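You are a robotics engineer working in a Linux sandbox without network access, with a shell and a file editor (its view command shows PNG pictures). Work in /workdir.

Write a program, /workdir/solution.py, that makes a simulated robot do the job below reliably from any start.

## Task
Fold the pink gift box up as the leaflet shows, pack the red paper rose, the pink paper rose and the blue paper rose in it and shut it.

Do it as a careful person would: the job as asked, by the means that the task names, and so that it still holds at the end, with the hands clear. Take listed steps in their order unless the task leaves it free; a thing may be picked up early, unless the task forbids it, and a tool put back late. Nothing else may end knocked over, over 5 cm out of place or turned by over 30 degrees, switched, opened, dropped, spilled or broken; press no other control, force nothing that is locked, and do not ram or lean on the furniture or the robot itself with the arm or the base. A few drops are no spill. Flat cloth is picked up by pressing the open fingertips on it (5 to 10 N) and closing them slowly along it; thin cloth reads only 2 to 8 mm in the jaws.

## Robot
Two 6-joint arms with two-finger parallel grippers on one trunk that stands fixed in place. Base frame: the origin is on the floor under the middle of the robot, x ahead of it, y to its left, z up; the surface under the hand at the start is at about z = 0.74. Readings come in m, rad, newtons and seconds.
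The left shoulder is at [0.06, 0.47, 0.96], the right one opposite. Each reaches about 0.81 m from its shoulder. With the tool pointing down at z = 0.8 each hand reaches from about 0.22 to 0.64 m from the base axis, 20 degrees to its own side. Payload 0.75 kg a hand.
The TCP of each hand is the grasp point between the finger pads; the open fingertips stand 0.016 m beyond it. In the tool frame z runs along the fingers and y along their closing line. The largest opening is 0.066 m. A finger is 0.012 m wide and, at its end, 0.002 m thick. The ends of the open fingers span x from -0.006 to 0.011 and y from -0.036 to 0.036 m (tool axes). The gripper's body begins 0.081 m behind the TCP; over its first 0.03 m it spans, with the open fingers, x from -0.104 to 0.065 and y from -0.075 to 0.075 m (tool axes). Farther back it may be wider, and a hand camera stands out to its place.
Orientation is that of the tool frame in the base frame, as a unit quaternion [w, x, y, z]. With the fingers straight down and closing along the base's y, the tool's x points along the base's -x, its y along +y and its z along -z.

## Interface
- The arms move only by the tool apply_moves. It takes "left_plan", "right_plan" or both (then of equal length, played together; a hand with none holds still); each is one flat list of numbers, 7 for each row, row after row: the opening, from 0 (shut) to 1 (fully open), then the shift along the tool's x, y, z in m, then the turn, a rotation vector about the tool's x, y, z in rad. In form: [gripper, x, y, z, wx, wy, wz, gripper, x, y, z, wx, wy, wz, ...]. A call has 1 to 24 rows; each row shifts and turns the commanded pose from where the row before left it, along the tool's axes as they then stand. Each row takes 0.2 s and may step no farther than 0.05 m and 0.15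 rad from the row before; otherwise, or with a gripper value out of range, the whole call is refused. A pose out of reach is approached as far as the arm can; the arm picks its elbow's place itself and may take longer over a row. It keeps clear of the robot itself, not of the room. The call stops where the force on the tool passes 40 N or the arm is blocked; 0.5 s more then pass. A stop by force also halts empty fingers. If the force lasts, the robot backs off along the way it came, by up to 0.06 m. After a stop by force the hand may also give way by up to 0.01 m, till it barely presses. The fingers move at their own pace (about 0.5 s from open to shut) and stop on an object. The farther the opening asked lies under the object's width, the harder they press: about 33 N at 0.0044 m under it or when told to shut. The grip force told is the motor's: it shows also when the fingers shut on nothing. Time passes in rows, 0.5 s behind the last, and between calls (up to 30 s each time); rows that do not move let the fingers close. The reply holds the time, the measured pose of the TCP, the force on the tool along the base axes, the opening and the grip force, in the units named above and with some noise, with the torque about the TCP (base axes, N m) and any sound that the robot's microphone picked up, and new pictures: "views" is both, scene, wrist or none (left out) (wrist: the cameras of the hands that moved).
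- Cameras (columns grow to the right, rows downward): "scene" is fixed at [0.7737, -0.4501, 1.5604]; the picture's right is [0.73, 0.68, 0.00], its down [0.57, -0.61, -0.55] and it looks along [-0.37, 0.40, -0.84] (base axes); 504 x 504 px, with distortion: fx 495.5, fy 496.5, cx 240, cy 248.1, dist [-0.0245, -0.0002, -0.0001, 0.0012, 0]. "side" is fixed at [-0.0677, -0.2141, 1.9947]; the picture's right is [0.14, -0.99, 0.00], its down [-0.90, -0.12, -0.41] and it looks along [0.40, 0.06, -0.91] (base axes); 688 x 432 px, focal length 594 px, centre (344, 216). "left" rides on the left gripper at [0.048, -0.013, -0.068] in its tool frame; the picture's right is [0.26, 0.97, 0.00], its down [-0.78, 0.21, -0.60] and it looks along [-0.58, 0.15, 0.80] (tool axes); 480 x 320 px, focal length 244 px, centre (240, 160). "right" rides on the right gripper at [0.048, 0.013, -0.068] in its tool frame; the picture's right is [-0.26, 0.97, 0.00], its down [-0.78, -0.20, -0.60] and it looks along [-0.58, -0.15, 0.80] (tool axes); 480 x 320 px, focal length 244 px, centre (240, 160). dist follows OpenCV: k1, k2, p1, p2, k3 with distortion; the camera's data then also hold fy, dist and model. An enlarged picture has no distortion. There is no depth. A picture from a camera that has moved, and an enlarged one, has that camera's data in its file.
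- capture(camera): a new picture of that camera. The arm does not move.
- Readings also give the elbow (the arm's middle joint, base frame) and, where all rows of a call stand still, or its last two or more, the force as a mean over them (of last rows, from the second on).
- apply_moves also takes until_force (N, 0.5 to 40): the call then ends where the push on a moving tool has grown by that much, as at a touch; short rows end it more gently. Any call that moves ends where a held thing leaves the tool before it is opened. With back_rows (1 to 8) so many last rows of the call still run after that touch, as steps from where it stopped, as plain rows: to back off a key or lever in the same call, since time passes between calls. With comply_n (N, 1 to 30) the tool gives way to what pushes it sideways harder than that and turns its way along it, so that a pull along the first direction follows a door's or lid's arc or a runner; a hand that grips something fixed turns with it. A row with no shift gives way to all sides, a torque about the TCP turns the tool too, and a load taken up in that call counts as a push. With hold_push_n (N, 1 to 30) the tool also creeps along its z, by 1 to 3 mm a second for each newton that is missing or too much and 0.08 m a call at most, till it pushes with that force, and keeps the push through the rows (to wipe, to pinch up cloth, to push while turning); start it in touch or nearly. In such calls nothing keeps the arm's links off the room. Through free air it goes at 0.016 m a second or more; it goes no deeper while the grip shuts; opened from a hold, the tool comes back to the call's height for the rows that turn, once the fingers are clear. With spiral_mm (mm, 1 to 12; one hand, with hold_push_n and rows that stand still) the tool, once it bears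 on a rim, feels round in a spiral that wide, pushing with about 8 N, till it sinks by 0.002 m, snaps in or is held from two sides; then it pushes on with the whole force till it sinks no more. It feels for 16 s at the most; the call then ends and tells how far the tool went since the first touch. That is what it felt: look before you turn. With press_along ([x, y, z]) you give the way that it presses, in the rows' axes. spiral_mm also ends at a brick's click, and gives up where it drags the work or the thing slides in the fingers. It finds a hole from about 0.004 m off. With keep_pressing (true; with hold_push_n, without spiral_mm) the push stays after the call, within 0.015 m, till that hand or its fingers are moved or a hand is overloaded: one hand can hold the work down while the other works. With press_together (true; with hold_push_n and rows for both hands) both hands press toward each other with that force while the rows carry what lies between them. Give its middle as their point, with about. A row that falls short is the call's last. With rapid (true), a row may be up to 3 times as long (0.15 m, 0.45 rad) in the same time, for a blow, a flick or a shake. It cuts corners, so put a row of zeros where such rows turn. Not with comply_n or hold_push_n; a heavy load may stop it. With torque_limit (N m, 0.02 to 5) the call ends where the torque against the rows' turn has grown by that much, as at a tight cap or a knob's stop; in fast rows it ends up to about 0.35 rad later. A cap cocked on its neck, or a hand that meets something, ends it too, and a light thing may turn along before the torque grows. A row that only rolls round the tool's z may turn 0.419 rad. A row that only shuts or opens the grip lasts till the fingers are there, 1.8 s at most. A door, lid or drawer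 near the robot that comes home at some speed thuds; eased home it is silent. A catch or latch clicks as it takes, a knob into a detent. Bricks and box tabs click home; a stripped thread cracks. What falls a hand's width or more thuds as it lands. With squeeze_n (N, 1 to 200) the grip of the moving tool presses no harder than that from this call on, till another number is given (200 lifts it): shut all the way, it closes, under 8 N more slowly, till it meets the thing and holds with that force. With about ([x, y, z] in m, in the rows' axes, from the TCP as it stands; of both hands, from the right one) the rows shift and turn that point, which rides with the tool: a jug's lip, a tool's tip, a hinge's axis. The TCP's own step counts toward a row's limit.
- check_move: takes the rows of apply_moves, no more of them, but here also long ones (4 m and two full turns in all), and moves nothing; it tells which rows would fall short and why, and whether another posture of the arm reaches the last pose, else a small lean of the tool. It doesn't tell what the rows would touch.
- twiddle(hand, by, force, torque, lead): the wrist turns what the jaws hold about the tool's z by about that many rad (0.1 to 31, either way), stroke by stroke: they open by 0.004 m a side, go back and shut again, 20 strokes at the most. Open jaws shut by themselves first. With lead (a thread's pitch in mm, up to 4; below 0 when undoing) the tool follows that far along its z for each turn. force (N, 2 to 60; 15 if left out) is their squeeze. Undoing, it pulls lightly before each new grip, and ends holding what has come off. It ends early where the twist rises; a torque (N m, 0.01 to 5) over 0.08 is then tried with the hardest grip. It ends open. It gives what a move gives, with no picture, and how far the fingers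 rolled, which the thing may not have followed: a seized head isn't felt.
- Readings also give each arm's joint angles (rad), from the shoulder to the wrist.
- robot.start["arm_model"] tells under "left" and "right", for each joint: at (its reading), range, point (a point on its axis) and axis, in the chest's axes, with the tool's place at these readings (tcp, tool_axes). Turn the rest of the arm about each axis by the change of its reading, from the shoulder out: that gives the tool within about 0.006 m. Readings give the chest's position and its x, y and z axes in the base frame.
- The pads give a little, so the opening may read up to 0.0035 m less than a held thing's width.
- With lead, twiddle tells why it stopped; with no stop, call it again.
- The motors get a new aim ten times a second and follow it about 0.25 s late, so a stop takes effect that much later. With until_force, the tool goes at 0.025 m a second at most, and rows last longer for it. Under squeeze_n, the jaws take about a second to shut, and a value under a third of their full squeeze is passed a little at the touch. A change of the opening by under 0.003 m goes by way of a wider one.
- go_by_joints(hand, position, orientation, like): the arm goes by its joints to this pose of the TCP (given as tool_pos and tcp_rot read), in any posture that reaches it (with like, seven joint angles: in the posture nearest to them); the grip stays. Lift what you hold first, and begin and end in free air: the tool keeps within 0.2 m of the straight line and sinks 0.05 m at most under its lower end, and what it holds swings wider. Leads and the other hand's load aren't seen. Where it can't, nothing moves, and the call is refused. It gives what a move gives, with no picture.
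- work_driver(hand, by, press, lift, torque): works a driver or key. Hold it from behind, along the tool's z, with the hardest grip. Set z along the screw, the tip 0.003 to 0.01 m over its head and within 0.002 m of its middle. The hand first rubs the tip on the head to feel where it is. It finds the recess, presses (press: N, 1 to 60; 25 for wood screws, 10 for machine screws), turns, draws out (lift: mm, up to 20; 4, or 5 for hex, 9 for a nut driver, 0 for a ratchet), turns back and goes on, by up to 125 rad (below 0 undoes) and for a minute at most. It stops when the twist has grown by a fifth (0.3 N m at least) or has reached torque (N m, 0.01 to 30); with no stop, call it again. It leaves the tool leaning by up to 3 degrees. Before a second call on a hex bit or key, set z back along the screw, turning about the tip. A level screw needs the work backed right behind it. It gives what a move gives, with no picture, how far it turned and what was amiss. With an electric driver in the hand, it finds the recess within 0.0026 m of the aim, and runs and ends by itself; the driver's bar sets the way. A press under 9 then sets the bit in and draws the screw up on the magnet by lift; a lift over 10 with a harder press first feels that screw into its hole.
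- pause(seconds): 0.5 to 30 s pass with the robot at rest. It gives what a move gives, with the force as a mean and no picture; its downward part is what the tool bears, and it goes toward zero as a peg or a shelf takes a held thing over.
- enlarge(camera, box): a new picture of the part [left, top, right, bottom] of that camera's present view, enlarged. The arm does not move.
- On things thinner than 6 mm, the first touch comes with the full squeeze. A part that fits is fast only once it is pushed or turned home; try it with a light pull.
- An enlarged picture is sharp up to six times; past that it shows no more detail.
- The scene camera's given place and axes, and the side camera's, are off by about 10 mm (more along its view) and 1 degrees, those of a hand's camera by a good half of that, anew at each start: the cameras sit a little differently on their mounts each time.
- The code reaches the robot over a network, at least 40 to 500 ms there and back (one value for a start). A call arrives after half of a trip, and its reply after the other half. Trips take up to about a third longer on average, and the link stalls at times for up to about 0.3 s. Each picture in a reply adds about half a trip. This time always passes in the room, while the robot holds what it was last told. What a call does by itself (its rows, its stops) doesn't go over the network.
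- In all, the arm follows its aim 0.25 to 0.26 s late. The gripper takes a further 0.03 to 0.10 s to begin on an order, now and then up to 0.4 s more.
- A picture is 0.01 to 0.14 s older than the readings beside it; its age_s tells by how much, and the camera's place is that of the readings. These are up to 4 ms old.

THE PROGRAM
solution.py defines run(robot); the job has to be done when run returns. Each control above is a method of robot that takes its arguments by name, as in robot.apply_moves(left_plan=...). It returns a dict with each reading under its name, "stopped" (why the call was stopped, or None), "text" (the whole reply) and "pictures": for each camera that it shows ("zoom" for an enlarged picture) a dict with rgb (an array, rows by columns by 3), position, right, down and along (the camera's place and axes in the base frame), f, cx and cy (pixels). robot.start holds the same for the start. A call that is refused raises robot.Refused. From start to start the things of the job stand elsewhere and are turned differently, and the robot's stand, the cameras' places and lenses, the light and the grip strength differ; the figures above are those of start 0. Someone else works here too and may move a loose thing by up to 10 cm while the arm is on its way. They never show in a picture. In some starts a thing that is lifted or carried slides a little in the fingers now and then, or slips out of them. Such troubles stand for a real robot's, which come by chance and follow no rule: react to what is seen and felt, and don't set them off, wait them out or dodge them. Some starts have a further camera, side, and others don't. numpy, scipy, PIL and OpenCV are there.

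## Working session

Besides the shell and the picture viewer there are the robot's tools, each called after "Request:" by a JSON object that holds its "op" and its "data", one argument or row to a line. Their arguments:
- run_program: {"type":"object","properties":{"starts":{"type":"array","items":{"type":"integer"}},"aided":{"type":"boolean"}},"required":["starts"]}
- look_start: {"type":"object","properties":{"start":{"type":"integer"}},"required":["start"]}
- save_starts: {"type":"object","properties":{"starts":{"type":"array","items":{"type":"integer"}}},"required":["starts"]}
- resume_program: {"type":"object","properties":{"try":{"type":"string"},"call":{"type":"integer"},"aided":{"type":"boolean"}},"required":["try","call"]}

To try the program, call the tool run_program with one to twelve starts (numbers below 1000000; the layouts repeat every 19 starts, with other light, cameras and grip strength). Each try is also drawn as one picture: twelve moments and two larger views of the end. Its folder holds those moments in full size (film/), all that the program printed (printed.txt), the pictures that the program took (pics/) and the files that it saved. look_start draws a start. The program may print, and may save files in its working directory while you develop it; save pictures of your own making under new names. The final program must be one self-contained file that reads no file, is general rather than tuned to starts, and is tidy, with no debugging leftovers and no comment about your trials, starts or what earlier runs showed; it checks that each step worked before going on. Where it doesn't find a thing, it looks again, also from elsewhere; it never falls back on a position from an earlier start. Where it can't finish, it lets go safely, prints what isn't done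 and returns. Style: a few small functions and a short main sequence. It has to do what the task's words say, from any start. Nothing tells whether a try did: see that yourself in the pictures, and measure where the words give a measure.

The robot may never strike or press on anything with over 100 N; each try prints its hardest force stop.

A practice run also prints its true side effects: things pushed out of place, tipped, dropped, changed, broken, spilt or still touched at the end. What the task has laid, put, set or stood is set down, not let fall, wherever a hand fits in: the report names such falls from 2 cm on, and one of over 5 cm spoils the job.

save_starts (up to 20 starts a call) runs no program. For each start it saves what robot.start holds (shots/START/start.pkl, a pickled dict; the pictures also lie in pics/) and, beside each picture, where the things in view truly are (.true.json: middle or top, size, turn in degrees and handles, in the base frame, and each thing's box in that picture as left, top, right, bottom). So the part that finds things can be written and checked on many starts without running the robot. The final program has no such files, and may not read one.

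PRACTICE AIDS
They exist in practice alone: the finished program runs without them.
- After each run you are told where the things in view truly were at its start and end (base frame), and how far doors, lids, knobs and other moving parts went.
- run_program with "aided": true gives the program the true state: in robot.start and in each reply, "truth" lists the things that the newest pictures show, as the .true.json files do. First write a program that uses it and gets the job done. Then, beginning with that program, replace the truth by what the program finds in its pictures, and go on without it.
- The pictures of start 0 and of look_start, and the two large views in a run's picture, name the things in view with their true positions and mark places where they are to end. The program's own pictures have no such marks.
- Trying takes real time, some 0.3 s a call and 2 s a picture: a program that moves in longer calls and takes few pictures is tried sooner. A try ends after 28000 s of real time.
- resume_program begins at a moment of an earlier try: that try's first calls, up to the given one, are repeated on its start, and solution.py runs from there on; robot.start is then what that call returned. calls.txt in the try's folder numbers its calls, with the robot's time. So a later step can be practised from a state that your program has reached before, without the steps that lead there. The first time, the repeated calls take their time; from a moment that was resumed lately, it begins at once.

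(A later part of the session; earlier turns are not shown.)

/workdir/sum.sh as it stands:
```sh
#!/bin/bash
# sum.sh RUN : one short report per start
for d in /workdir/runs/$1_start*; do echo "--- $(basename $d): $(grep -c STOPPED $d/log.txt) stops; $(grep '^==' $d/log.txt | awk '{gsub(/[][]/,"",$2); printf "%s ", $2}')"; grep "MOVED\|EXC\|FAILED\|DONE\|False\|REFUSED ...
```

Request:
{"op": "run_program", "data": {
  "starts": [35,36,31,42,19,20,21,24,25,28],
  "aided": true
}}

```text
start 35: the program ran to its end; ended at 2321 s after 1200 calls; force stops 7, the hardest at 43 N; side effects: none; picture: runs/077_start35/film.png
truly, at the start (base frame, m): pink gift box middle [0.3, -0.059, 0.741], turned 168.0 degrees; paper rose middle [0.493, -0.02, 0.753], turned 31.0 degrees; pink gift box inside top [0.299, -0.061, 0.743], turned 168.0 degrees; paper rose middle [0.478, 0.06, 0.754], turned 178.0 degrees; paper rose middle [0.341, 0.174, 0.754], turned -27.0 degrees; glue applicator middle [0.42, 0.275, 0.804], turned -90.0 degrees; pink gift box inner wall middle [0.329, 0.085, 0.741], turned to 0.0 degrees (shut 90.0, open 0.0); pink gift box wall top middle [0.324, 0.061, 0.741], turned to 0.0 degrees (shut 90.0, open 0.0); pink gift box front wall middle [0.319, 0.037, 0.741], turned to -0.0 degrees (shut 90.0, open 0.0); pink gift box right front ear middle [0.229, 0.058, 0.741], turned to -0.0 degrees (shut 90.0, open 0.0); pink gift box left front ear middle [0.411, 0.02, 0.741], turned to -0.0 degrees (shut 90.0, open 0.0); fringed pompom middle [0.29, 0.3, 0.751], turned 90.0 degrees; pink gift box back wall middle [0.28, -0.156, 0.741], turned to -0.0 degrees (shut 90.0, open 0.0); pink gift box left back ear middle [0.371, -0.174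, 0.741], turned to 0.0 degrees (shut 90.0, open 0.0); pink gift box left side middle [0.391, -0.078, 0.741], turned to 0.0 degrees (shut 90.0, open 0.0); pink gift box lid middle [0.261, -0.247, 0.741], turned to 0.0 degrees (shut 90.0, open 0.0)
truly, at the end (base frame, m): pink gift box middle [0.329, 0.066, 0.741], turned 148.0 degrees; paper rose middle [0.286, 0.042, 0.756], turned -77.0 degrees; pink gift box inside top [0.328, 0.065, 0.743], turned 148.0 degrees; paper rose middle [0.338, 0.046, 0.757], turned 118.0 degrees; paper rose middle [0.329, 0.101, 0.757], turned -75.0 degrees; glue applicator middle [0.42, 0.275, 0.804], turned -85.0 degrees; fringed pompom middle [0.29, 0.3, 0.751], turned 90.0 degrees; pink gift box right front ear middle [0.33, 0.152, 0.762], turned to 89.6 degrees (shut 90.0, open 0.0); pink gift box wall top middle [0.368, 0.129, 0.785], turned to 79.1 degrees (shut 90.0, open 0.0); pink gift box lid flap middle [0.304, 0.026, 0.919], turned to 54.7 degrees (shut 90.0, open 0.0); dotted tin lid middle [0.375, 0.425, 0.752], turned -90.0 degrees; pink gift box front wall middle [0.369, 0.132, 0.763], turned to 89.5 degrees (shut 90.0, open 0.0); pink gift box inner wall middle [0.366, 0.126, 0.765], turned to 99.7 degrees (shut 90.0, open 0.0); pink gift box right lid wing middle [0.239, 0.043, 0.843], turned to 99.8 degrees (shut 90.0, open 0.0); pink gift box right side middle [0.269, 0.104, 0.763], turned to 91.8 degrees (shut 90.0, open 0.0); pink gift box left front ear middle [0.405, 0.106, 0.762], turned to 89.6 degrees (shut 90.0, open 0.0)
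truly, parts that move: pink gift box inner wall turns from 90 (shut) to 0 (open) degrees: 0 at the start, 0 to 131.9 on the way, 99.7 at the end; pink gift box wall top turns from 90 (shut) to 0 (open) degrees: 0 at the start, 0 to 82.8 on the way, 79.1 at the end; pink gift box front wall turns from 90 (shut) to 0 (open) degrees: -0 at the start, -0.2 to 90.7 on the way, 89.5 at the end; pink gift box right front ear turns from 90 (shut) to 0 (open) degrees: -0 at the start, -77.6 to 149.6 on the way, 89.6 at the end; pink gift box left front ear turns from 90 (shut) to 0 (open) degrees: -0 at the start, -29.8 to 147.2 on the way, 89.6 at the end; pink gift box back wall turns from 90 (shut) to 0 (open) degrees: -0 at the start, -1.4 to 90.6 on the way, 52.4 at the end; pink gift box left back ear turns from 90 (shut) to 0 (open) degrees: 0 at the start, -30.5 to 150.1 on the way, 88.2 at the end; pink gift box left side turns from 90 (shut) to 0 (open) degrees: 0 at the start, -0.1 to 148.8 on the way, 91.8 at the end

start 36: the program ran to its end; ended at 2748 s after 1352 calls; force stops 5, the hardest at 42 N; side effects: none; picture: runs/077_start36/film.png
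truly, at the start (base frame, m): pink gift box middle [0.417, -0.24, 0.741], turned -154.0 degrees; paper rose middle [0.431, -0.021, 0.753], turned -141.0 degrees; pink gift box inside top [0.418, -0.241, 0.743], turned -154.0 degrees; paper rose middle [0.515, -0.011, 0.754], turned 148.0 degrees; paper rose middle [0.403, 0.092, 0.754], turned 16.0 degrees; pink gift box back wall middle [0.46, -0.329, 0.741], turned to -0.0 degrees (shut 90.0, open 0.0); glue applicator middle [0.47, 0.175, 0.804], turned -90.0 degrees; pink gift box left back ear middle [0.543, -0.288, 0.741], turned to 0.0 degrees (shut 90.0, open 0.0); pink gift box lid middle [0.5, -0.412, 0.741], turned to 0.0 degrees (shut 90.0, open 0.0); pink gift box right back ear middle [0.375, -0.368, 0.741], turned to 0.0 degrees (shut 90.0, open 0.0); pink gift box left lid wing middle [0.576, -0.379, 0.741], turned to 0.0 degrees (shut 90.0, open 0.0); pink gift box left side middle [0.501, -0.2, 0.741], turned to 0.0 degrees (shut 90.0, open 0.0); pink gift box right lid wing middle [0.426, -0.451, 0.741], turned to 0.0 degrees (shut 90.0, open 0.0); pink gift box right side middle [0.333, -0.28, 0.741], turned to 0.0 degrees (shut 90.0, open 0.0); fringed pompom middle [0.34, 0.2, 0.751], turned 90.0 degrees; pink gift box lid flap middle [0.538, -0.492, 0.741], turned to 0.0 degrees (shut 90.0, open 0.0)
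truly, at the end (base frame, m): pink gift box middle [0.303, -0.048, 0.741], turned -180.0 degrees; paper rose middle [0.283, -0.094, 0.756], turned -155.0 degrees; pink gift box inside top [0.303, -0.049, 0.743], turned -180.0 degrees; paper rose middle [0.323, -0.059, 0.757], turned 99.0 degrees; paper rose middle [0.284, -0.025, 0.757], turned -62.0 degrees; fringed pompom middle [0.34, 0.2, 0.751], turned 90.0 degrees; glue applicator middle [0.47, 0.175, 0.804], turned -90.0 degrees; dotted tin lid middle [0.425, 0.325, 0.752], turned -90.0 degrees; loop petal middle [0.329, 0.45, 0.751], turned -6.0 degrees; loop petal middle [0.339, 0.52, 0.751], turned 7.0 degrees; pink gift box wall top middle [0.302, 0.026, 0.785], turned to 77.9 degrees (shut 90.0, open 0.0); pink gift box front wall middle [0.302, 0.029, 0.763], turned to 89.5 degrees (shut 90.0, open 0.0); pink gift box inner wall middle [0.302, 0.022, 0.765], turned to 101.0 degrees (shut 90.0, open 0.0); pink gift box left front ear middle [0.347, 0.026, 0.763], turned to 89.5 degrees (shut 90.0, open 0.0); pink gift box lid flap middle [0.302, 0.017, 0.768], turned to 86.9 degrees (shut 90.0, open 0.0); pink gift box right front ear middle [0.258, 0.025, 0.763], turned to 89.6 degrees (shut 90.0, open 0.0)
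truly, parts that move: pink gift box back wall turns from 90 (shut) to 0 (open) degrees: -0 at the start, -3.2 to 90.6 on the way, 87.1 at the end; pink gift box left back ear turns from 90 (shut) to 0 (open) degrees: 0 at the start, -9.7 to 148.9 on the way, 89.5 at the end; pink gift box lid turns from 90 (shut) to 0 (open) degrees: 0 at the start, -1 to 92.5 on the way, 92.5 at the end; pink gift box right back ear turns from 90 (shut) to 0 (open) degrees: 0 at the start, -77.2 to 149.7 on the way, 89.4 at the end; pink gift box left lid wing turns from 90 (shut) to 0 (open) degrees: 0 at the start, 0 to 169.2 on the way, 99.3 at the end; pink gift box left side turns from 90 (shut) to 0 (open) degrees: 0 at the start, 0 to 140.7 on the way, 89 at the end; pink gift box right lid wing turns from 90 (shut) to 0 (open) degrees: 0 at the start, -0.2 to 169.4 on the way, 100.2 at the end; pink gift box right side turns from 90 (shut) to 0 (open) degrees: 0 at the start, 0 to 162.1 on the way, 90.5 at the end

start 31: the program ran to its end; ended at 2437 s after 1193 calls; force stops 7, the hardest at 44 N; side effects: none; picture: runs/077_start31/film.png
truly, at the start (base frame, m): pink gift box middle [0.464, -0.071, 0.741], turned 171.0 degrees; paper rose middle [0.285, 0.037, 0.753], turned -17.0 degrees; pink gift box inside top [0.464, -0.073, 0.743], turned 171.0 degrees; paper rose middle [0.462, 0.145, 0.754], turned 41.0 degrees; paper rose middle [0.328, 0.176, 0.754], turned 66.0 degrees; glue applicator middle [0.47, 0.225, 0.804], turned -90.0 degrees; pink gift box right back ear middle [0.357, -0.153, 0.741], turned to 0.0 degrees (shut 90.0, open 0.0); pink gift box right side middle [0.372, -0.057, 0.741], turned to 0.0 degrees (shut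 90.0, open 0.0); fringed pompom middle [0.34, 0.25, 0.751], turned 90.0 degrees; pink gift box back wall middle [0.449, -0.168, 0.741], turned to -0.0 degrees (shut 90.0, open 0.0); pink gift box right lid wing middle [0.351, -0.25, 0.741], turned to 0.0 degrees (shut 90.0, open 0.0); pink gift box right front ear middle [0.388, 0.042, 0.741], turned to -0.0 degrees (shut 90.0, open 0.0); pink gift box lid middle [0.434, -0.26, 0.741], turned to 0.0 degrees (shut 90.0, open 0.0); dotted tin lid middle [0.425, 0.375, 0.752], turned -90.0 degrees; pink gift box front wall middle [0.48, 0.026, 0.741], turned to -0.0 degrees (shut 90.0, open 0.0); pink gift box wall top middle [0.483, 0.05, 0.741], turned to 0.0 degrees (shut 90.0, open 0.0)
truly, at the end (base frame, m): pink gift box middle [0.297, -0.05, 0.741], turned -179.0 degrees; paper rose middle [0.276, -0.092, 0.756], turned -30.0 degrees; pink gift box inside top [0.297, -0.052, 0.743], turned -179.0 degrees; paper rose middle [0.316, -0.06, 0.757], turned -79.0 degrees; paper rose middle [0.275, -0.029, 0.757], turned 52.0 degrees; fringed pompom middle [0.34, 0.25, 0.751], turned 90.0 degrees; glue applicator middle [0.47, 0.225, 0.804], turned -90.0 degrees; dotted tin lid middle [0.425, 0.375, 0.752], turned -90.0 degrees; loop petal middle [0.329, 0.5, 0.751], turned -6.0 degrees; pink gift box wall top middle [0.295, 0.024, 0.785], turned to 78.7 degrees (shut 90.0, open 0.0); pink gift box front wall middle [0.295, 0.027, 0.763], turned to 89.4 degrees (shut 90.0, open 0.0); pink gift box left front ear middle [0.34, 0.025, 0.763], turned to 89.5 degrees (shut 90.0, open 0.0); pink gift box inner wall middle [0.295, 0.02, 0.765], turned to 100.2 degrees (shut 90.0, open 0.0); pink gift box lid flap middle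 [0.295, 0.015, 0.766], turned to 86.1 degrees (shut 90.0, open 0.0); pink gift box right front ear middle [0.25, 0.023, 0.763], turned to 89.6 degrees (shut 90.0, open 0.0); loop petal middle [0.339, 0.57, 0.751], turned 7.0 degrees
truly, parts that move: pink gift box right back ear turns from 90 (shut) to 0 (open) degrees: 0 at the start, -76.6 to 149.9 on the way, 89.3 at the end; pink gift box right side turns from 90 (shut) to 0 (open) degrees: 0 at the start, 0 to 160.4 on the way, 90 at the end; pink gift box back wall turns from 90 (shut) to 0 (open) degrees: -0 at the start, -1.1 to 90.6 on the way, 87.2 at the end; pink gift box right lid wing turns from 90 (shut) to 0 (open) degrees: 0 at the start, 0 to 169.8 on the way, 100.7 at the end; pink gift box right front ear turns from 90 (shut) to 0 (open) degrees: -0 at the start, -76.6 to 149.8 on the way, 89.6 at the end; pink gift box lid turns from 90 (shut) to 0 (open) degrees: 0 at the start, -0.5 to 93.4 on the way, 93.4 at the end; pink gift box front wall turns from 90 (shut) to 0 (open) degrees: -0 at the start, -0.2 to 90.7 on the way, 89.4 at the end; pink gift box wall top turns from 90 (shut) to 0 (open) degrees: 0 at the start, -1.6 to 81.5 on the way, 78.7 at the end

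start 42: the program ran to its end; ended at 2510 s after 1209 calls; force stops 4, the hardest at 40 N; side effects: none; picture: runs/077_start42/film.png
truly, at the start (base frame, m): pink gift box middle [0.349, -0.161, 0.741], turned 141.0 degrees; paper rose middle [0.321, 0.098, 0.753], turned 72.0 degrees; pink gift box inside top [0.348, -0.162, 0.743], turned 141.0 degrees; paper rose middle [0.493, 0.058, 0.754], turned -173.0 degrees; paper rose middle [0.535, -0.016, 0.754], turned -56.0 degrees; pink gift box left back ear middle [0.36, -0.295, 0.741], turned to 0.0 degrees (shut 90.0, open 0.0); pink gift box left side middle [0.422, -0.219, 0.741], turned to -0.0 degrees (shut 90.0, open 0.0); pink gift box left lid wing middle [0.292, -0.364, 0.741], turned to 0.0 degrees (shut 90.0, open 0.0); pink gift box back wall middle [0.288, -0.237, 0.741], turned to -0.0 degrees (shut 90.0, open 0.0); leaflet middle [0.66, -0.349, 0.873], turned -98.0 degrees; pink gift box left front ear middle [0.485, -0.141, 0.741], turned to -0.0 degrees (shut 90.0, open 0.0); glue applicator middle [0.42, 0.175, 0.804], turned -90.0 degrees; pink gift box lid middle [0.229, -0.309, 0.741], turned to 0.0 degrees (shut 90.0, open 0.0); pink gift box front wall middle [0.411, -0.084, 0.741], turned to -0.0 degrees (shut 90.0, open 0.0); pink gift box right front ear middle [0.34, -0.024, 0.741], turned to -0.0 degrees (shut 90.0, open 0.0); pink gift box wall top middle [0.427, -0.065, 0.741], turned to 0.0 degrees (shut 90.0, open 0.0)
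truly, at the end (base frame, m): pink gift box middle [0.302, -0.043, 0.741], turned 179.0 degrees; paper rose middle [0.283, -0.086, 0.756], turned 105.0 degrees; pink gift box inside top [0.302, -0.045, 0.743], turned 179.0 degrees; paper rose middle [0.326, -0.05, 0.757], turned -164.0 degrees; paper rose middle [0.283, -0.021, 0.757], turned -47.0 degrees; glue applicator middle [0.42, 0.175, 0.804], turned -90.0 degrees; fringed pompom middle [0.29, 0.2, 0.751], turned 90.0 degrees; dotted tin lid middle [0.375, 0.325, 0.752], turned -90.0 degrees; loop petal middle [0.279, 0.45, 0.751], turned -6.0 degrees; loop petal middle [0.449, 0.45, 0.751], turned 5.0 degrees; loop petal middle [0.289, 0.52, 0.751], turned 7.0 degrees; pink gift box wall top middle [0.303, 0.031, 0.785], turned to 77.6 degrees (shut 90.0, open 0.0); pink gift box front wall middle [0.303, 0.034, 0.763], turned to 89.5 degrees (shut 90.0, open 0.0); pink gift box inner wall middle [0.303, 0.027, 0.765], turned to 101.2 degrees (shut 90.0, open 0.0); pink gift box right front ear middle [0.259, 0.031, 0.762], turned to 89.6 degrees (shut 90.0, open 0.0); pink gift box lid flap middle [0.303, 0.022, 0.768], turned to 86.9 degrees (shut 90.0, open 0.0)
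truly, parts that move: pink gift box left back ear turns from 90 (shut) to 0 (open) degrees: 0 at the start, -18.2 to 149.5 on the way, 89.5 at the end; pink gift box left side turns from 90 (shut) to 0 (open) degrees: -0 at the start, -0 to 144.2 on the way, 89 at the end; pink gift box left lid wing turns from 90 (shut) to 0 (open) degrees: 0 at the start, -0.4 to 169.5 on the way, 99.4 at the end; pink gift box back wall turns from 90 (shut) to 0 (open) degrees: -0 at the start, -1.1 to 90.6 on the way, 87.1 at the end; pink gift box left front ear turns from 90 (shut) to 0 (open) degrees: -0 at the start, -17.8 to 149.2 on the way, 89.5 at the end; pink gift box lid turns from 90 (shut) to 0 (open) degrees: 0 at the start, -0.5 to 92.6 on the way, 92.6 at the end; pink gift box front wall turns from 90 (shut) to 0 (open) degrees: -0 at the start, -0.2 to 90.7 on the way, 89.5 at the end; pink gift box right front ear turns from 90 (shut) to 0 (open) degrees: -0 at the start, -77.6 to 149.4 on the way, 89.6 at the end

start 19: the program ran to its end; ended at 2311 s after 1205 calls; force stops 1, the hardest at 40 N; side effects: none; picture: runs/077_start19/film.png
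truly, at the start (base frame, m): pink gift box middle [0.386, -0.134, 0.741], turned -158.0 degrees; paper rose middle [0.442, 0.074, 0.753], turned -66.0 degrees; pink gift box inside top [0.387, -0.136, 0.743], turned -158.0 degrees; paper rose middle [0.301, 0.122, 0.754], turned -75.0 degrees; paper rose middle [0.585, 0.011, 0.754], turned 98.0 degrees; pink gift box back wall middle [0.424, -0.225, 0.741], turned to -0.0 degrees (shut 90.0, open 0.0); pink gift box right side middle [0.3, -0.17, 0.741], turned to 0.0 degrees (shut 90.0, open 0.0); pink gift box right back ear middle [0.338, -0.26, 0.741], turned to 0.0 degrees (shut 90.0, open 0.0); pink gift box left side middle [0.472, -0.099, 0.741], turned to 0.0 degrees (shut 90.0, open 0.0); pink gift box left back ear middle [0.509, -0.189, 0.741], turned to 0.0 degrees (shut 90.0, open 0.0); pink gift box front wall middle [0.349, -0.043, 0.741], turned to -0.0 degrees (shut 90.0, open 0.0); pink gift box lid middle [0.459, -0.311, 0.741], turned to 0.0 degrees (shut 90.0, open 0.0); pink gift box right front ear middle [0.262, -0.077, 0.741], turned to -0.0 degrees (shut 90.0, open 0.0); pink gift box right lid wing middle [0.383, -0.345, 0.741], turned to 0.0 degrees (shut 90.0, open 0.0); pink gift box wall top middle [0.339, -0.02, 0.741], turned to 0.0 degrees (shut 90.0, open 0.0); pink gift box left front ear middle [0.434, -0.006, 0.741], turned to -0.0 degrees (shut 90.0, open 0.0)
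truly, at the end (base frame, m): pink gift box middle [0.3, -0.051, 0.741], turned 180.0 degrees; paper rose middle [0.278, -0.095, 0.756], turned -77.0 degrees; pink gift box inside top [0.3, -0.053, 0.743], turned 180.0 degrees; paper rose middle [0.321, -0.056, 0.757], turned -89.0 degrees; paper rose middle [0.28, -0.028, 0.757], turned 24.0 degrees; fringed pompom middle [0.34, 0.25, 0.751], turned 90.0 degrees; glue applicator middle [0.47, 0.225, 0.804], turned -90.0 degrees; dotted tin lid middle [0.425, 0.375, 0.752], turned -90.0 degrees; loop petal middle [0.329, 0.5, 0.751], turned -6.0 degrees; pink gift box wall top middle [0.3, 0.023, 0.784], turned to 90.9 degrees (shut 90.0, open 0.0); pink gift box front wall middle [0.3, 0.026, 0.763], turned to 89.3 degrees (shut 90.0, open 0.0); pink gift box left front ear middle [0.345, 0.022, 0.763], turned to 89.5 degrees (shut 90.0, open 0.0); pink gift box inner wall middle [0.3, 0.019, 0.763], turned to 88.2 degrees (shut 90.0, open 0.0); pink gift box right front ear middle [0.256, 0.022, 0.763], turned to 89.5 degrees (shut 90.0, open 0.0); pink gift box lid flap middle [0.3, 0.014, 0.765], turned to 85.8 degrees (shut 90.0, open 0.0); loop petal middle [0.339, 0.57, 0.751], turned 7.0 degrees
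truly, parts that move: pink gift box back wall turns from 90 (shut) to 0 (open) degrees: -0 at the start, -1.3 to 90.5 on the way, 87.2 at the end; pink gift box right side turns from 90 (shut) to 0 (open) degrees: 0 at the start, 0 to 162.1 on the way, 90.3 at the end; pink gift box right back ear turns from 90 (shut) to 0 (open) degrees: 0 at the start, -77 to 149.9 on the way, 89.4 at the end; pink gift box left side turns from 90 (shut) to 0 (open) degrees: 0 at the start, 0 to 148.2 on the way, 89.4 at the end; pink gift box left back ear turns from 90 (shut) to 0 (open) degrees: 0 at the start, -27.8 to 150.6 on the way, 89.3 at the end; pink gift box front wall turns from 90 (shut) to 0 (open) degrees: -0 at the start, -0.2 to 90.8 on the way, 89.3 at the end; pink gift box lid turns from 90 (shut) to 0 (open) degrees: 0 at the start, -0.4 to 93.7 on the way, 93.7 at the end; pink gift box right front ear turns from 90 (shut) to 0 (open) degrees: -0 at the start, -76.5 to 149.7 on the way, 89.5 at the end

start 20: the program ran to its end; ended at 2178 s after 1138 calls; force stops 3, the hardest at 40 N; side effects: none; picture: runs/077_start20/film.png
truly, at the start (base frame, m): pink gift box middle [0.354, -0.061, 0.741], turned 171.0 degrees; paper rose middle [0.533, 0.154, 0.753], turned -14.0 degrees; pink gift box inside top [0.354, -0.063, 0.743], turned 171.0 degrees; paper rose middle [0.345, 0.172, 0.754], turned 61.0 degrees; paper rose middle [0.631, 0.075, 0.754], turned 99.0 degrees; pink gift box right side middle [0.262, -0.047, 0.741], turned to -0.0 degrees (shut 90.0, open 0.0); pink gift box back wall middle [0.338, -0.158, 0.741], turned to -0.0 degrees (shut 90.0, open 0.0); pink gift box left side middle [0.446, -0.076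, 0.741], turned to -0.0 degrees (shut 90.0, open 0.0); pink gift box front wall middle [0.37, 0.036, 0.741], turned to -0.0 degrees (shut 90.0, open 0.0); pink gift box right back ear middle [0.247, -0.143, 0.741], turned to 0.0 degrees (shut 90.0, open 0.0); pink gift box left back ear middle [0.43, -0.173, 0.741], turned to 0.0 degrees (shut 90.0, open 0.0); pink gift box wall top middle [0.374, 0.06, 0.741], turned to 0.0 degrees (shut 90.0, open 0.0); pink gift box right front ear middle [0.278, 0.052, 0.741], turned to -0.0 degrees (shut 90.0, open 0.0); pink gift box left front ear middle [0.462, 0.023, 0.741], turned to -0.0 degrees (shut 90.0, open 0.0); pink gift box inner wall middle [0.378, 0.084, 0.741], turned to 0.0 degrees (shut 90.0, open 0.0); glue applicator middle [0.52, 0.275, 0.804], turned -90.0 degrees
truly, at the end (base frame, m): pink gift box middle [0.3, -0.044, 0.741], turned 179.0 degrees; paper rose middle [0.279, -0.087, 0.756], turned -40.0 degrees; pink gift box inside top [0.3, -0.046, 0.743], turned 179.0 degrees; paper rose middle [0.32, -0.057, 0.757], turned 48.0 degrees; paper rose middle [0.282, -0.026, 0.757], turned 26.0 degrees; fringed pompom middle [0.39, 0.3, 0.751], turned 90.0 degrees; glue applicator middle [0.52, 0.275, 0.804], turned -90.0 degrees; dotted tin lid middle [0.475, 0.425, 0.752], turned -90.0 degrees; pink gift box wall top middle [0.301, 0.029, 0.785], turned to 79.4 degrees (shut 90.0, open 0.0); pink gift box front wall middle [0.301, 0.033, 0.763], turned to 89.4 degrees (shut 90.0, open 0.0); pink gift box inner wall middle [0.301, 0.025, 0.764], turned to 99.5 degrees (shut 90.0, open 0.0); loop petal middle [0.379, 0.55, 0.751], turned -6.0 degrees; pink gift box right front ear middle [0.257, 0.03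, 0.763], turned to 89.6 degrees (shut 90.0, open 0.0); pink gift box left front ear middle [0.346, 0.029, 0.763], turned to 89.5 degrees (shut 90.0, open 0.0); pink gift box lid flap middle [0.301, 0.021, 0.766], turned to 86.1 degrees (shut 90.0, open 0.0); pink gift box back wall middle [0.299, -0.122, 0.763], turned to 87.1 degrees (shut 90.0, open 0.0)
truly, parts that move: pink gift box right side turns from 90 (shut) to 0 (open) degrees: -0 at the start, -0 to 162.3 on the way, 90.7 at the end; pink gift box back wall turns from 90 (shut) to 0 (open) degrees: -0 at the start, -1.5 to 90.6 on the way, 87.1 at the end; pink gift box left side turns from 90 (shut) to 0 (open) degrees: -0 at the start, -0 to 149.5 on the way, 89.2 at the end; pink gift box front wall turns from 90 (shut) to 0 (open) degrees: -0 at the start, -0.2 to 90.7 on the way, 89.4 at the end; pink gift box right back ear turns from 90 (shut) to 0 (open) degrees: 0 at the start, -77.8 to 149.3 on the way, 89.4 at the end; pink gift box left back ear turns from 90 (shut) to 0 (open) degrees: 0 at the start, -33.2 to 149.6 on the way, 89.4 at the end; pink gift box wall top turns from 90 (shut) to 0 (open) degrees: 0 at the start, -1.2 to 82.3 on the way, 79.4 at the end; pink gift box right front ear turns from 90 (shut) to 0 (open) degrees: -0 at the start, -77.2 to 149.3 on the way, 89.6 at the end

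start 21: the program ran to its end; ended at 2719 s after 1356 calls; force stops 4, the hardest at 40 N; side effects: none; picture: runs/077_start21/film.png
truly, at the start (base frame, m): pink gift box middle [0.437, -0.123, 0.741], turned -154.0 degrees; paper rose middle [0.306, 0.073, 0.753], turned 98.0 degrees; pink gift box inside top [0.437, -0.125, 0.743], turned -154.0 degrees; paper rose middle [0.374, 0.205, 0.754], turned -127.0 degrees; paper rose middle [0.558, 0.195, 0.754], turned -92.0 degrees; pink gift box right front ear middle [0.309, -0.073, 0.741], turned to -0.0 degrees (shut 90.0, open 0.0); pink gift box right side middle [0.353, -0.164, 0.741], turned to 0.0 degrees (shut 90.0, open 0.0); pink gift box front wall middle [0.394, -0.035, 0.741], turned to -0.0 degrees (shut 90.0, open 0.0); pink gift box wall top middle [0.383, -0.012, 0.741], turned to 0.0 degrees (shut 90.0, open 0.0); glue applicator middle [0.52, 0.275, 0.804], turned -90.0 degrees; pink gift box inner wall middle [0.372, 0.01, 0.741], turned to 0.0 degrees (shut 90.0, open 0.0); fringed pompom middle [0.39, 0.3, 0.751], turned 90.0 degrees; pink gift box right back ear middle [0.395, -0.252, 0.741], turned to 0.0 degrees (shut 90.0, open 0.0); pink gift box back wall middle [0.479, -0.212, 0.741], turned to -0.0 degrees (shut 90.0, open 0.0); pink gift box left front ear middle [0.477, 0.007, 0.741], turned to -0.0 degrees (shut 90.0, open 0.0); pink gift box left side middle [0.521, -0.083, 0.741], turned to 0.0 degrees (shut 90.0, open 0.0)
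truly, at the end (base frame, m): pink gift box middle [0.313, -0.054, 0.741], turned -180.0 degrees; paper rose middle [0.294, -0.101, 0.756], turned 85.0 degrees; pink gift box inside top [0.313, -0.056, 0.743], turned -180.0 degrees; paper rose middle [0.336, -0.066, 0.757], turned -141.0 degrees; paper rose middle [0.294, -0.026, 0.757], turned 120.0 degrees; fringed pompom middle [0.39, 0.3, 0.751], turned 90.0 degrees; glue applicator middle [0.52, 0.275, 0.804], turned -90.0 degrees; dotted tin lid middle [0.475, 0.425, 0.752], turned -90.0 degrees; pink gift box wall top middle [0.312, 0.02, 0.785], turned to 77.6 degrees (shut 90.0, open 0.0); loop petal middle [0.379, 0.55, 0.751], turned -6.0 degrees; pink gift box front wall middle [0.312, 0.023, 0.763], turned to 89.5 degrees (shut 90.0, open 0.0); pink gift box inner wall middle [0.312, 0.016, 0.765], turned to 101.3 degrees (shut 90.0, open 0.0); pink gift box right front ear middle [0.269, 0.019, 0.762], turned to 89.6 degrees (shut 90.0, open 0.0); pink gift box lid flap middle [0.313, 0.011, 0.769], turned to 87.0 degrees (shut 90.0, open 0.0); pink gift box left front ear middle [0.357, 0.02, 0.763], turned to 89.5 degrees (shut 90.0, open 0.0); pink gift box back wall middle [0.313, -0.132, 0.763], turned to 87.1 degrees (shut 90.0, open 0.0)
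truly, parts that move: pink gift box right front ear turns from 90 (shut) to 0 (open) degrees: -0 at the start, -77.8 to 149.7 on the way, 89.6 at the end; pink gift box right side turns from 90 (shut) to 0 (open) degrees: 0 at the start, 0 to 160.8 on the way, 91.3 at the end; pink gift box front wall turns from 90 (shut) to 0 (open) degrees: -0 at the start, -0.3 to 90.7 on the way, 89.5 at the end; pink gift box wall top turns from 90 (shut) to 0 (open) degrees: 0 at the start, -1 to 80.3 on the way, 77.6 at the end; pink gift box inner wall turns from 90 (shut) to 0 (open) degrees: 0 at the start, -0.2 to 136.8 on the way, 101.3 at the end; pink gift box right back ear turns from 90 (shut) to 0 (open) degrees: 0 at the start, -77.9 to 150.2 on the way, 89.4 at the end; pink gift box back wall turns from 90 (shut) to 0 (open) degrees: -0 at the start, -1.5 to 90.6 on the way, 87.1 at the end; pink gift box left front ear turns from 90 (shut) to 0 (open) degrees: -0 at the start, -28.6 to 148.5 on the way, 89.5 at the end

start 24: the program ran to its end; ended at 2375 s after 1178 calls; force stops 6, the hardest at 44 N; side effects: none; picture: runs/077_start24/film.png
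truly, at the start (base frame, m): pink gift box middle [0.256, -0.019, 0.741], turned 172.0 degrees; paper rose middle [0.459, 0.146, 0.753], turned 35.0 degrees; pink gift box inside top [0.256, -0.02, 0.743], turned 172.0 degrees; paper rose middle [0.299, 0.269, 0.754], turned -168.0 degrees; paper rose middle [0.455, 0.272, 0.754], turned 84.0 degrees; glue applicator middle [0.42, 0.375, 0.804], turned -90.0 degrees; pink gift box left side middle [0.348, -0.031, 0.741], turned to -0.0 degrees (shut 90.0, open 0.0); pink gift box left back ear middle [0.335, -0.128, 0.741], turned to 0.0 degrees (shut 90.0, open 0.0); pink gift box left front ear middle [0.362, 0.068, 0.741], turned to -0.0 degrees (shut 90.0, open 0.0); pink gift box back wall middle [0.243, -0.116, 0.741], turned to -0.0 degrees (shut 90.0, open 0.0); pink gift box front wall middle [0.27, 0.079, 0.741], turned to -0.0 degrees (shut 90.0, open 0.0); pink gift box wall top middle [0.273, 0.103, 0.741], turned to 0.0 degrees (shut 90.0, open 0.0); pink gift box inner wall middle [0.276, 0.128, 0.741], turned to 0.0 degrees (shut 90.0, open 0.0); pink gift box right side middle [0.164, -0.006, 0.741], turned to -0.0 degrees (shut 90.0, open 0.0); fringed pompom middle [0.29, 0.4, 0.751], turned 90.0 degrees; pink gift box left lid wing middle [0.312, -0.222, 0.741], turned to 0.0 degrees (shut 90.0, open 0.0)
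truly, at the end (base frame, m): pink gift box middle [0.296, -0.045, 0.741], turned -179.0 degrees; paper rose middle [0.273, -0.092, 0.756], turned -49.0 degrees; pink gift box inside top [0.296, -0.046, 0.743], turned -179.0 degrees; paper rose middle [0.316, -0.055, 0.757], turned 72.0 degrees; paper rose middle [0.276, -0.022, 0.757], turned 95.0 degrees; glue applicator middle [0.42, 0.375, 0.804], turned -90.0 degrees; fringed pompom middle [0.29, 0.4, 0.751], turned 90.0 degrees; dotted tin lid middle [0.375, 0.525, 0.752], turned -90.0 degrees; pink gift box wall top middle [0.295, 0.029, 0.785], turned to 80.8 degrees (shut 90.0, open 0.0); pink gift box front wall middle [0.295, 0.032, 0.763], turned to 89.4 degrees (shut 90.0, open 0.0); pink gift box left front ear middle [0.34, 0.029, 0.763], turned to 89.5 degrees (shut 90.0, open 0.0); pink gift box inner wall middle [0.295, 0.025, 0.764], turned to 98.1 degrees (shut 90.0, open 0.0); pink gift box lid flap middle [0.295, 0.021, 0.767], turned to 86.6 degrees (shut 90.0, open 0.0); pink gift box right front ear middle [0.25, 0.028, 0.763], turned to 89.5 degrees (shut 90.0, open 0.0); pink gift box back wall middle [0.297, -0.122, 0.763], turned to 87.1 degrees (shut 90.0, open 0.0); pink gift box left back ear middle [0.344, -0.118, 0.763], turned to 89.4 degrees (shut 90.0, open 0.0)
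truly, parts that move: pink gift box left side turns from 90 (shut) to 0 (open) degrees: -0 at the start, -0 to 146.1 on the way, 89.1 at the end; pink gift box left back ear turns from 90 (shut) to 0 (open) degrees: 0 at the start, -22.9 to 150 on the way, 89.4 at the end; pink gift box left front ear turns from 90 (shut) to 0 (open) degrees: -0 at the start, -22.5 to 150 on the way, 89.5 at the end; pink gift box back wall turns from 90 (shut) to 0 (open) degrees: -0 at the start, -1.5 to 90.6 on the way, 87.1 at the end; pink gift box front wall turns from 90 (shut) to 0 (open) degrees: -0 at the start, -0.3 to 90.7 on the way, 89.4 at the end; pink gift box wall top turns from 90 (shut) to 0 (open) degrees: 0 at the start, -1.6 to 83.9 on the way, 80.8 at the end; pink gift box inner wall turns from 90 (shut) to 0 (open) degrees: 0 at the start, -0.2 to 131.8 on the way, 98.1 at the end; pink gift box right side turns from 90 (shut) to 0 (open) degrees: -0 at the start, -0 to 162 on the way, 89.8 at the end

start 25: the program ran to its end; ended at 2381 s after 1171 calls; force stops 3, the hardest at 40 N; side effects: none; picture: runs/077_start25/film.png
truly, at the start (base frame, m): pink gift box middle [0.443, -0.084, 0.741], turned 171.0 degrees; paper rose middle [0.269, 0.103, 0.753], turned -23.0 degrees; pink gift box inside top [0.442, -0.086, 0.743], turned 171.0 degrees; paper rose middle [0.362, 0.202, 0.754], turned 82.0 degrees; paper rose middle [0.511, 0.16, 0.754], turned 73.0 degrees; glue applicator middle [0.42, 0.275, 0.804], turned -90.0 degrees; pink gift box right side middle [0.351, -0.07, 0.741], turned to 0.0 degrees (shut 90.0, open 0.0); fringed pompom middle [0.29, 0.3, 0.751], turned 90.0 degrees; pink gift box right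 front ear middle [0.366, 0.029, 0.741], turned to -0.0 degrees (shut 90.0, open 0.0); pink gift box right back ear middle [0.336, -0.167, 0.741], turned to 0.0 degrees (shut 90.0, open 0.0); pink gift box front wall middle [0.458, 0.013, 0.741], turned to -0.0 degrees (shut 90.0, open 0.0); dotted tin lid middle [0.375, 0.425, 0.752], turned -90.0 degrees; pink gift box wall top middle [0.461, 0.037, 0.741], turned to 0.0 degrees (shut 90.0, open 0.0); pink gift box inner wall middle [0.465, 0.062, 0.741], turned to 0.0 degrees (shut 90.0, open 0.0); pink gift box back wall middle [0.428, -0.181, 0.741], turned to -0.0 degrees (shut 90.0, open 0.0); pink gift box right lid wing middle [0.331, -0.264, 0.741], turned to 0.0 degrees (shut 90.0, open 0.0)
truly, at the end (base frame, m): pink gift box middle [0.301, -0.05, 0.741], turned 178.0 degrees; paper rose middle [0.285, -0.097, 0.756], turned 24.0 degrees; pink gift box inside top [0.301, -0.052, 0.743], turned 178.0 degrees; paper rose middle [0.324, -0.058, 0.757], turned -7.0 degrees; paper rose middle [0.283, -0.024, 0.757], turned -26.0 degrees; glue applicator middle [0.42, 0.275, 0.804], turned -90.0 degrees; fringed pompom middle [0.29, 0.3, 0.751], turned 90.0 degrees; dotted tin lid middle [0.375, 0.425, 0.752], turned -90.0 degrees; pink gift box wall top middle [0.303, 0.023, 0.785], turned to 77.8 degrees (shut 90.0, open 0.0); loop petal middle [0.279, 0.55, 0.751], turned -6.0 degrees; pink gift box front wall middle [0.303, 0.027, 0.763], turned to 89.5 degrees (shut 90.0, open 0.0); pink gift box inner wall middle [0.303, 0.02, 0.765], turned to 101.0 degrees (shut 90.0, open 0.0); pink gift box left front ear middle [0.348, 0.022, 0.763], turned to 89.5 degrees (shut 90.0, open 0.0); pink gift box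 lid flap middle [0.303, 0.015, 0.764], turned to 85.3 degrees (shut 90.0, open 0.0); pink gift box back wall middle [0.298, -0.128, 0.763], turned to 87.2 degrees (shut 90.0, open 0.0); loop petal middle [0.449, 0.55, 0.751], turned 5.0 degrees
truly, parts that move: pink gift box right side turns from 90 (shut) to 0 (open) degrees: 0 at the start, 0 to 162 on the way, 91.5 at the end; pink gift box right front ear turns from 90 (shut) to 0 (open) degrees: -0 at the start, -76.1 to 149.8 on the way, 89.6 at the end; pink gift box right back ear turns from 90 (shut) to 0 (open) degrees: 0 at the start, -76.6 to 150.4 on the way, 89.4 at the end; pink gift box front wall turns from 90 (shut) to 0 (open) degrees: -0 at the start, -0.3 to 90.7 on the way, 89.5 at the end; pink gift box wall top turns from 90 (shut) to 0 (open) degrees: 0 at the start, -0.2 to 80.3 on the way, 77.8 at the end; pink gift box inner wall turns from 90 (shut) to 0 (open) degrees: 0 at the start, -0.1 to 131.9 on the way, 101 at the end; pink gift box back wall turns from 90 (shut) to 0 (open) degrees: -0 at the start, -1 to 90.6 on the way, 87.2 at the end; pink gift box right lid wing turns from 90 (shut) to 0 (open) degrees: 0 at the start, 0 to 170.2 on the way, 101.2 at the end

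start 28: the program ran to its end; ended at 2576 s after 1316 calls; force stops 9, the hardest at 42 N; side effects: none; picture: runs/077_start28/film.png
truly, at the start (base frame, m): pink gift box middle [0.44, -0.1, 0.741], turned -165.0 degrees; paper rose middle [0.536, 0.14, 0.753], turned 145.0 degrees; pink gift box inside top [0.44, -0.102, 0.743], turned -165.0 degrees; paper rose middle [0.458, 0.225, 0.754], turned 116.0 degrees; paper rose middle [0.322, 0.282, 0.754], turned 125.0 degrees; glue applicator middle [0.47, 0.325, 0.804], turned -90.0 degrees; pink gift box right side middle [0.35, -0.124, 0.741], turned to 0.0 degrees (shut 90.0, open 0.0); pink gift box right front ear middle [0.325, -0.027, 0.741], turned to -0.0 degrees (shut 90.0, open 0.0); fringed pompom middle [0.34, 0.35, 0.751], turned 90.0 degrees; pink gift box front wall middle [0.415, -0.005, 0.741], turned to -0.0 degrees (shut 90.0, open 0.0); dotted tin lid middle [0.425, 0.475, 0.752], turned -90.0 degrees; pink gift box right back ear middle [0.375, -0.218, 0.741], turned to 0.0 degrees (shut 90.0, open 0.0); pink gift box wall top middle [0.409, 0.019, 0.741], turned to 0.0 degrees (shut 90.0, open 0.0); pink gift box inner wall middle [0.402, 0.043, 0.741], turned to 0.0 degrees (shut 90.0, open 0.0); pink gift box back wall middle [0.465, -0.195, 0.741], turned to -0.0 degrees (shut 90.0, open 0.0); pink gift box left side middle [0.53, -0.077, 0.741], turned to 0.0 degrees (shut 90.0, open 0.0)
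truly, at the end (base frame, m): pink gift box middle [0.291, -0.045, 0.741], turned -179.0 degrees; paper rose middle [0.271, -0.09, 0.756], turned 133.0 degrees; pink gift box inside top [0.291, -0.046, 0.743], turned -179.0 degrees; paper rose middle [0.31, -0.054, 0.757], turned 8.0 degrees; paper rose middle [0.271, -0.021, 0.757], turned 124.0 degrees; glue applicator middle [0.47, 0.325, 0.804], turned -90.0 degrees; fringed pompom middle [0.34, 0.35, 0.751], turned 90.0 degrees; dotted tin lid middle [0.425, 0.475, 0.752], turned -90.0 degrees; pink gift box wall top middle [0.289, 0.029, 0.784], turned to 91.6 degrees (shut 90.0, open 0.0); pink gift box front wall middle [0.289, 0.032, 0.763], turned to 89.3 degrees (shut 90.0, open 0.0); pink gift box left front ear middle [0.334, 0.03, 0.763], turned to 89.5 degrees (shut 90.0, open 0.0); pink gift box inner wall middle [0.289, 0.025, 0.763], turned to 87.5 degrees (shut 90.0, open 0.0); pink gift box lid flap middle [0.29, 0.021, 0.767], turned to 86.5 degrees (shut 90.0, open 0.0); pink gift box right front ear middle [0.245, 0.028, 0.762], turned to 89.6 degrees (shut 90.0, open 0.0); pink gift box back wall middle [0.292, -0.122, 0.763], turned to 87.1 degrees (shut 90.0, open 0.0); pink gift box left back ear middle [0.34, -0.117, 0.763], turned to 89.3 degrees (shut 90.0, open 0.0)
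truly, parts that move: pink gift box right side turns from 90 (shut) to 0 (open) degrees: 0 at the start, 0 to 160.6 on the way, 91.3 at the end; pink gift box right front ear turns from 90 (shut) to 0 (open) degrees: -0 at the start, -71.5 to 150 on the way, 89.6 at the end; pink gift box front wall turns from 90 (shut) to 0 (open) degrees: -0 at the start, -0.3 to 90.7 on the way, 89.3 at the end; pink gift box right back ear turns from 90 (shut) to 0 (open) degrees: 0 at the start, -72 to 149.6 on the way, 89.4 at the end; pink gift box wall top turns from 90 (shut) to 0 (open) degrees: 0 at the start, -1.4 to 95 on the way, 91.6 at the end; pink gift box inner wall turns from 90 (shut) to 0 (open) degrees: 0 at the start, -0.1 to 133.8 on the way, 87.5 at the end; pink gift box back wall turns from 90 (shut) to 0 (open) degrees: -0 at the start, -1.2 to 90.6 on the way, 87.1 at the end; pink gift box left side turns from 90 (shut) to 0 (open) degrees: 0 at the start, 0 to 148.2 on the way, 89.4 at the end
```

```bash
cd /workdir; ./sum.sh 077 200 6; grep -h "^skip" runs/077*/log.txt | tr '\n' ' '
```

```text
--- 077_start19: 1 stops; 110 143 257 326 425 486 530 713 885 951 1024 1075 1163 1205 
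== [1205] 2311s DONE | Fs=89 Ns=90 FF=90 NF=90 FB=89 NB=89 fw=89 wt=91 iw=88 bw=87 lid=94 Fw=99 Nw=101 fl=86 [300. -51.   0.]
--- 077_start20: 3 stops; 110 126 229 330 405 472 516 697 822 872 945 1006 1093 1138 
== [1138] 2178s DONE | Fs=89 Ns=91 FF=90 NF=90 FB=89 NB=89 fw=89 wt=79 iw=100 bw=87 lid=93 Fw=97 Nw=99 fl=86 [300. -44.  -1.]
--- 077_start21: 4 stops; 110 126 245 334 444 513 583 964 1073 1122 1180 1231 1302 1356 
== [1356] 2719s DONE | Fs=89 Ns=91 FF=90 NF=90 FB=89 NB=89 fw=90 wt=78 iw=101 bw=87 lid=92 Fw=98 Nw=101 fl=87 [313. -54.   0.]
--- 077_start24: 6 stops; 110 110 206 339 442 507 551 752 875 943 998 1049 1136 1178 
== [1178] 2375s DONE | Fs=89 Ns=90 FF=90 NF=90 FB=89 NB=89 fw=89 wt=81 iw=98 bw=87 lid=93 Fw=100 Nw=101 fl=87 [296. -45.   1.]
--- 077_start25: 3 stops; 110 127 206 294 388 453 497 802 893 941 1007 1060 1129 1171 
== [1171] 2381s DONE | Fs=89 Ns=92 FF=90 NF=90 FB=90 NB=89 fw=90 wt=78 iw=101 bw=87 lid=94 Fw=100 Nw=101 fl=85 [301. -50.  -2.]
--- 077_start28: 9 stops; 110 110 205 272 477 544 588 845 997 1120 1156 1207 1275 1316 
== [1316] 2576s DONE | Fs=89 Ns=91 FF=90 NF=90 FB=89 NB=89 fw=89 wt=92 iw=88 bw=87 lid=93 Fw=98 Nw=101 fl=86 [291. -45.   1.]
--- 077_start31: 7 stops; 110 144 240 346 433 498 560 775 858 945 1011 1084 1153 1193 
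== [1193] 2437s DONE | Fs=89 Ns=90 FF=90 NF=90 FB=89 NB=89 fw=89 wt=79 iw=100 bw=87 lid=93 Fw=99 Nw=101 fl=86 [297. -50.   1.]
--- 077_start35: 7 stops; 110 158 259 330 393 456 500 704 814 899 955 1006 1073 1200 
[1127] EXC Failed('the lid is stuck') [('attempt', 1606), ('shut_lid', 1577), ('push_lid', 1401)]
[1158] EXC Failed('the lid is stuck') [('attempt', 1606), ('shut_lid', 1577), ('push_lid', 1401)]
[1188] EXC Failed('the lid is stuck') [('attempt', 1606), ('shut_lid', 1577), ('push_lid', 1401)]
   call 1192 MOVED glue applicator [0. 0. 5.]
[1200] EXC Failed(Failed('the lid is stuck')) [('attempt', 1610)]
== [1200] 2321s FAILED | Fs=92 Ns=92 FF=90 NF=90 FB=88 NB=88 fw=90 wt=79 iw=100 bw=52 lid=53 Fw=100 Nw=100 fl=55 [329.  66. -32.]
--- 077_start36: 5 stops; 110 159 292 445 561 621 664 823 1015 1102 1188 1241 1309 1352 
== [1352] 2748s DONE | Fs=89 Ns=90 FF=90 NF=90 FB=90 NB=89 fw=90 wt=78 iw=101 bw=87 lid=92 Fw=99 Nw=100 fl=87 [303. -48.   0.]
--- 077_start42: 4 stops; 109 158 290 417 482 567 611 839 956 1006 1041 1096 1163 1209 
   call 49 REFUSED it found no way there; nothing moved
== [1209] 2510s DONE | Fs=89 Ns=92 FF=90 NF=90 FB=90 NB=89 fw=90 wt=78 iw=101 bw=87 lid=93 Fw=99 Nw=100 fl=87 [302. -43.  -1.]
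skip 1 skip 1 skip 1 skip 1 skip 2 skip 2 skip 2 skip 2 skip 0 skip 2 
```

```bash
cd /workdir && sed -n '/pack the roses/,$p' runs/077_start35/log.txt | cut -c1-260
```

```text
== [1006] 1983s pack the roses | Fs=89 Ns=92 FF=90 NF=90 FB=88 NB=88 fw=89 wt=80 iw=99 bw=43 Fw=100 Nw=100 fl=64 [306. -52.   2.]
[1012] see#97 l mf0.4 at [306. -49.   1.] err [-0.3  2.5 -0.9] 
[1016] sight red[540. 165.]e3
[1029] carry l red True [540. 165.] [287. -94.] lean 24
[1033] see#99 l mf0.3 at [303. -49.   1.] err [-2.8  2.6 -1.1] 
[1037] sight pink[465. 141.]e3
[1049] carry l pink True [465. 141.] [323. -61.] lean 12
[1053] see#101 l mf0.4 at [306. -48.   1.] err [-0.4  3.6 -1. ] 
[1057] sight blue[346. 195.]e2
[1069] carry l blue True [346. 195.] [285. -29.] lean 12
[1073] see#103 l mf0.4 at [305. -49.   1.] err [-1.3  3.  -0.9] 
== [1073] 2095s shut the lid | Fs=89 Ns=92 FF=90 NF=90 FB=88 NB=88 fw=89 wt=80 iw=99 bw=43 Fw=100 Nw=100 fl=64 [306. -52.   2.]
[1081] see#104 r mf1.2 at [303. -49.   1.] err [-3.3  2.9  0.5] bw=43/43 lid=-1/0
[1115] see#105 l mf0.3 at [304. -42.   2.] err [-1.2  1.2 -0.5] bw=55/84 lid=47/52 fl=68/55
[1123] see#106 r mf0.2 at [301. -45.   3.] err [-5.  -1.4  0.6] bw=54/51 lid=50/52 fl=68/55
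   call 1126 STOPPED stopped in row 8 (right hand): the force on the tool passed its limit at 43 N 
[1127] EXC Failed('the lid is stuck') [('attempt', 1606), ('shut_lid', 1577), ('push_lid', 1401)]
[1144] see#107 r mf0.2 at [305.  -3.  -9.] err [-5.9  4.7  0.8] fl=68/55
[1154] see#108 r mf1.2 at [307. -10. -10.] err [-4.  -1.8 -0.3] bw=55/52 lid=53/53 fl=68/55
   call 1157 STOPPED stopped in row 7 (right hand): the force on the tool passed its limit at 41 N 
[1158] EXC Failed('the lid is stuck') [('attempt', 1606), ('shut_lid', 1577), ('push_lid', 1401)]
[1174] see#109 r mf0.2 at [320.  21. -15.] err [-3.2 -1.  -0.4] fl=68/55
[1184] see#110 r mf0.2 at [322.  23. -16.] err [-0.7  1.9  0. ] bw=54/52 lid=53/53 fl=68/55
   call 1187 STOPPED stopped in row 8 (right hand): the force on the tool passed its limit at 41 N 
[1188] EXC Failed('the lid is stuck') [('attempt', 1606), ('shut_lid', 1577), ('push_lid', 1401)]
   call 1192 MOVED glue applicator [0. 0. 5.]
[1200] EXC Failed(Failed('the lid is stuck')) [('attempt', 1610)]
== [1200] 2321s FAILED | Fs=92 Ns=92 FF=90 NF=90 FB=88 NB=88 fw=90 wt=79 iw=100 bw=52 lid=53 Fw=100 Nw=100 fl=55 [329.  66. -32.]
```

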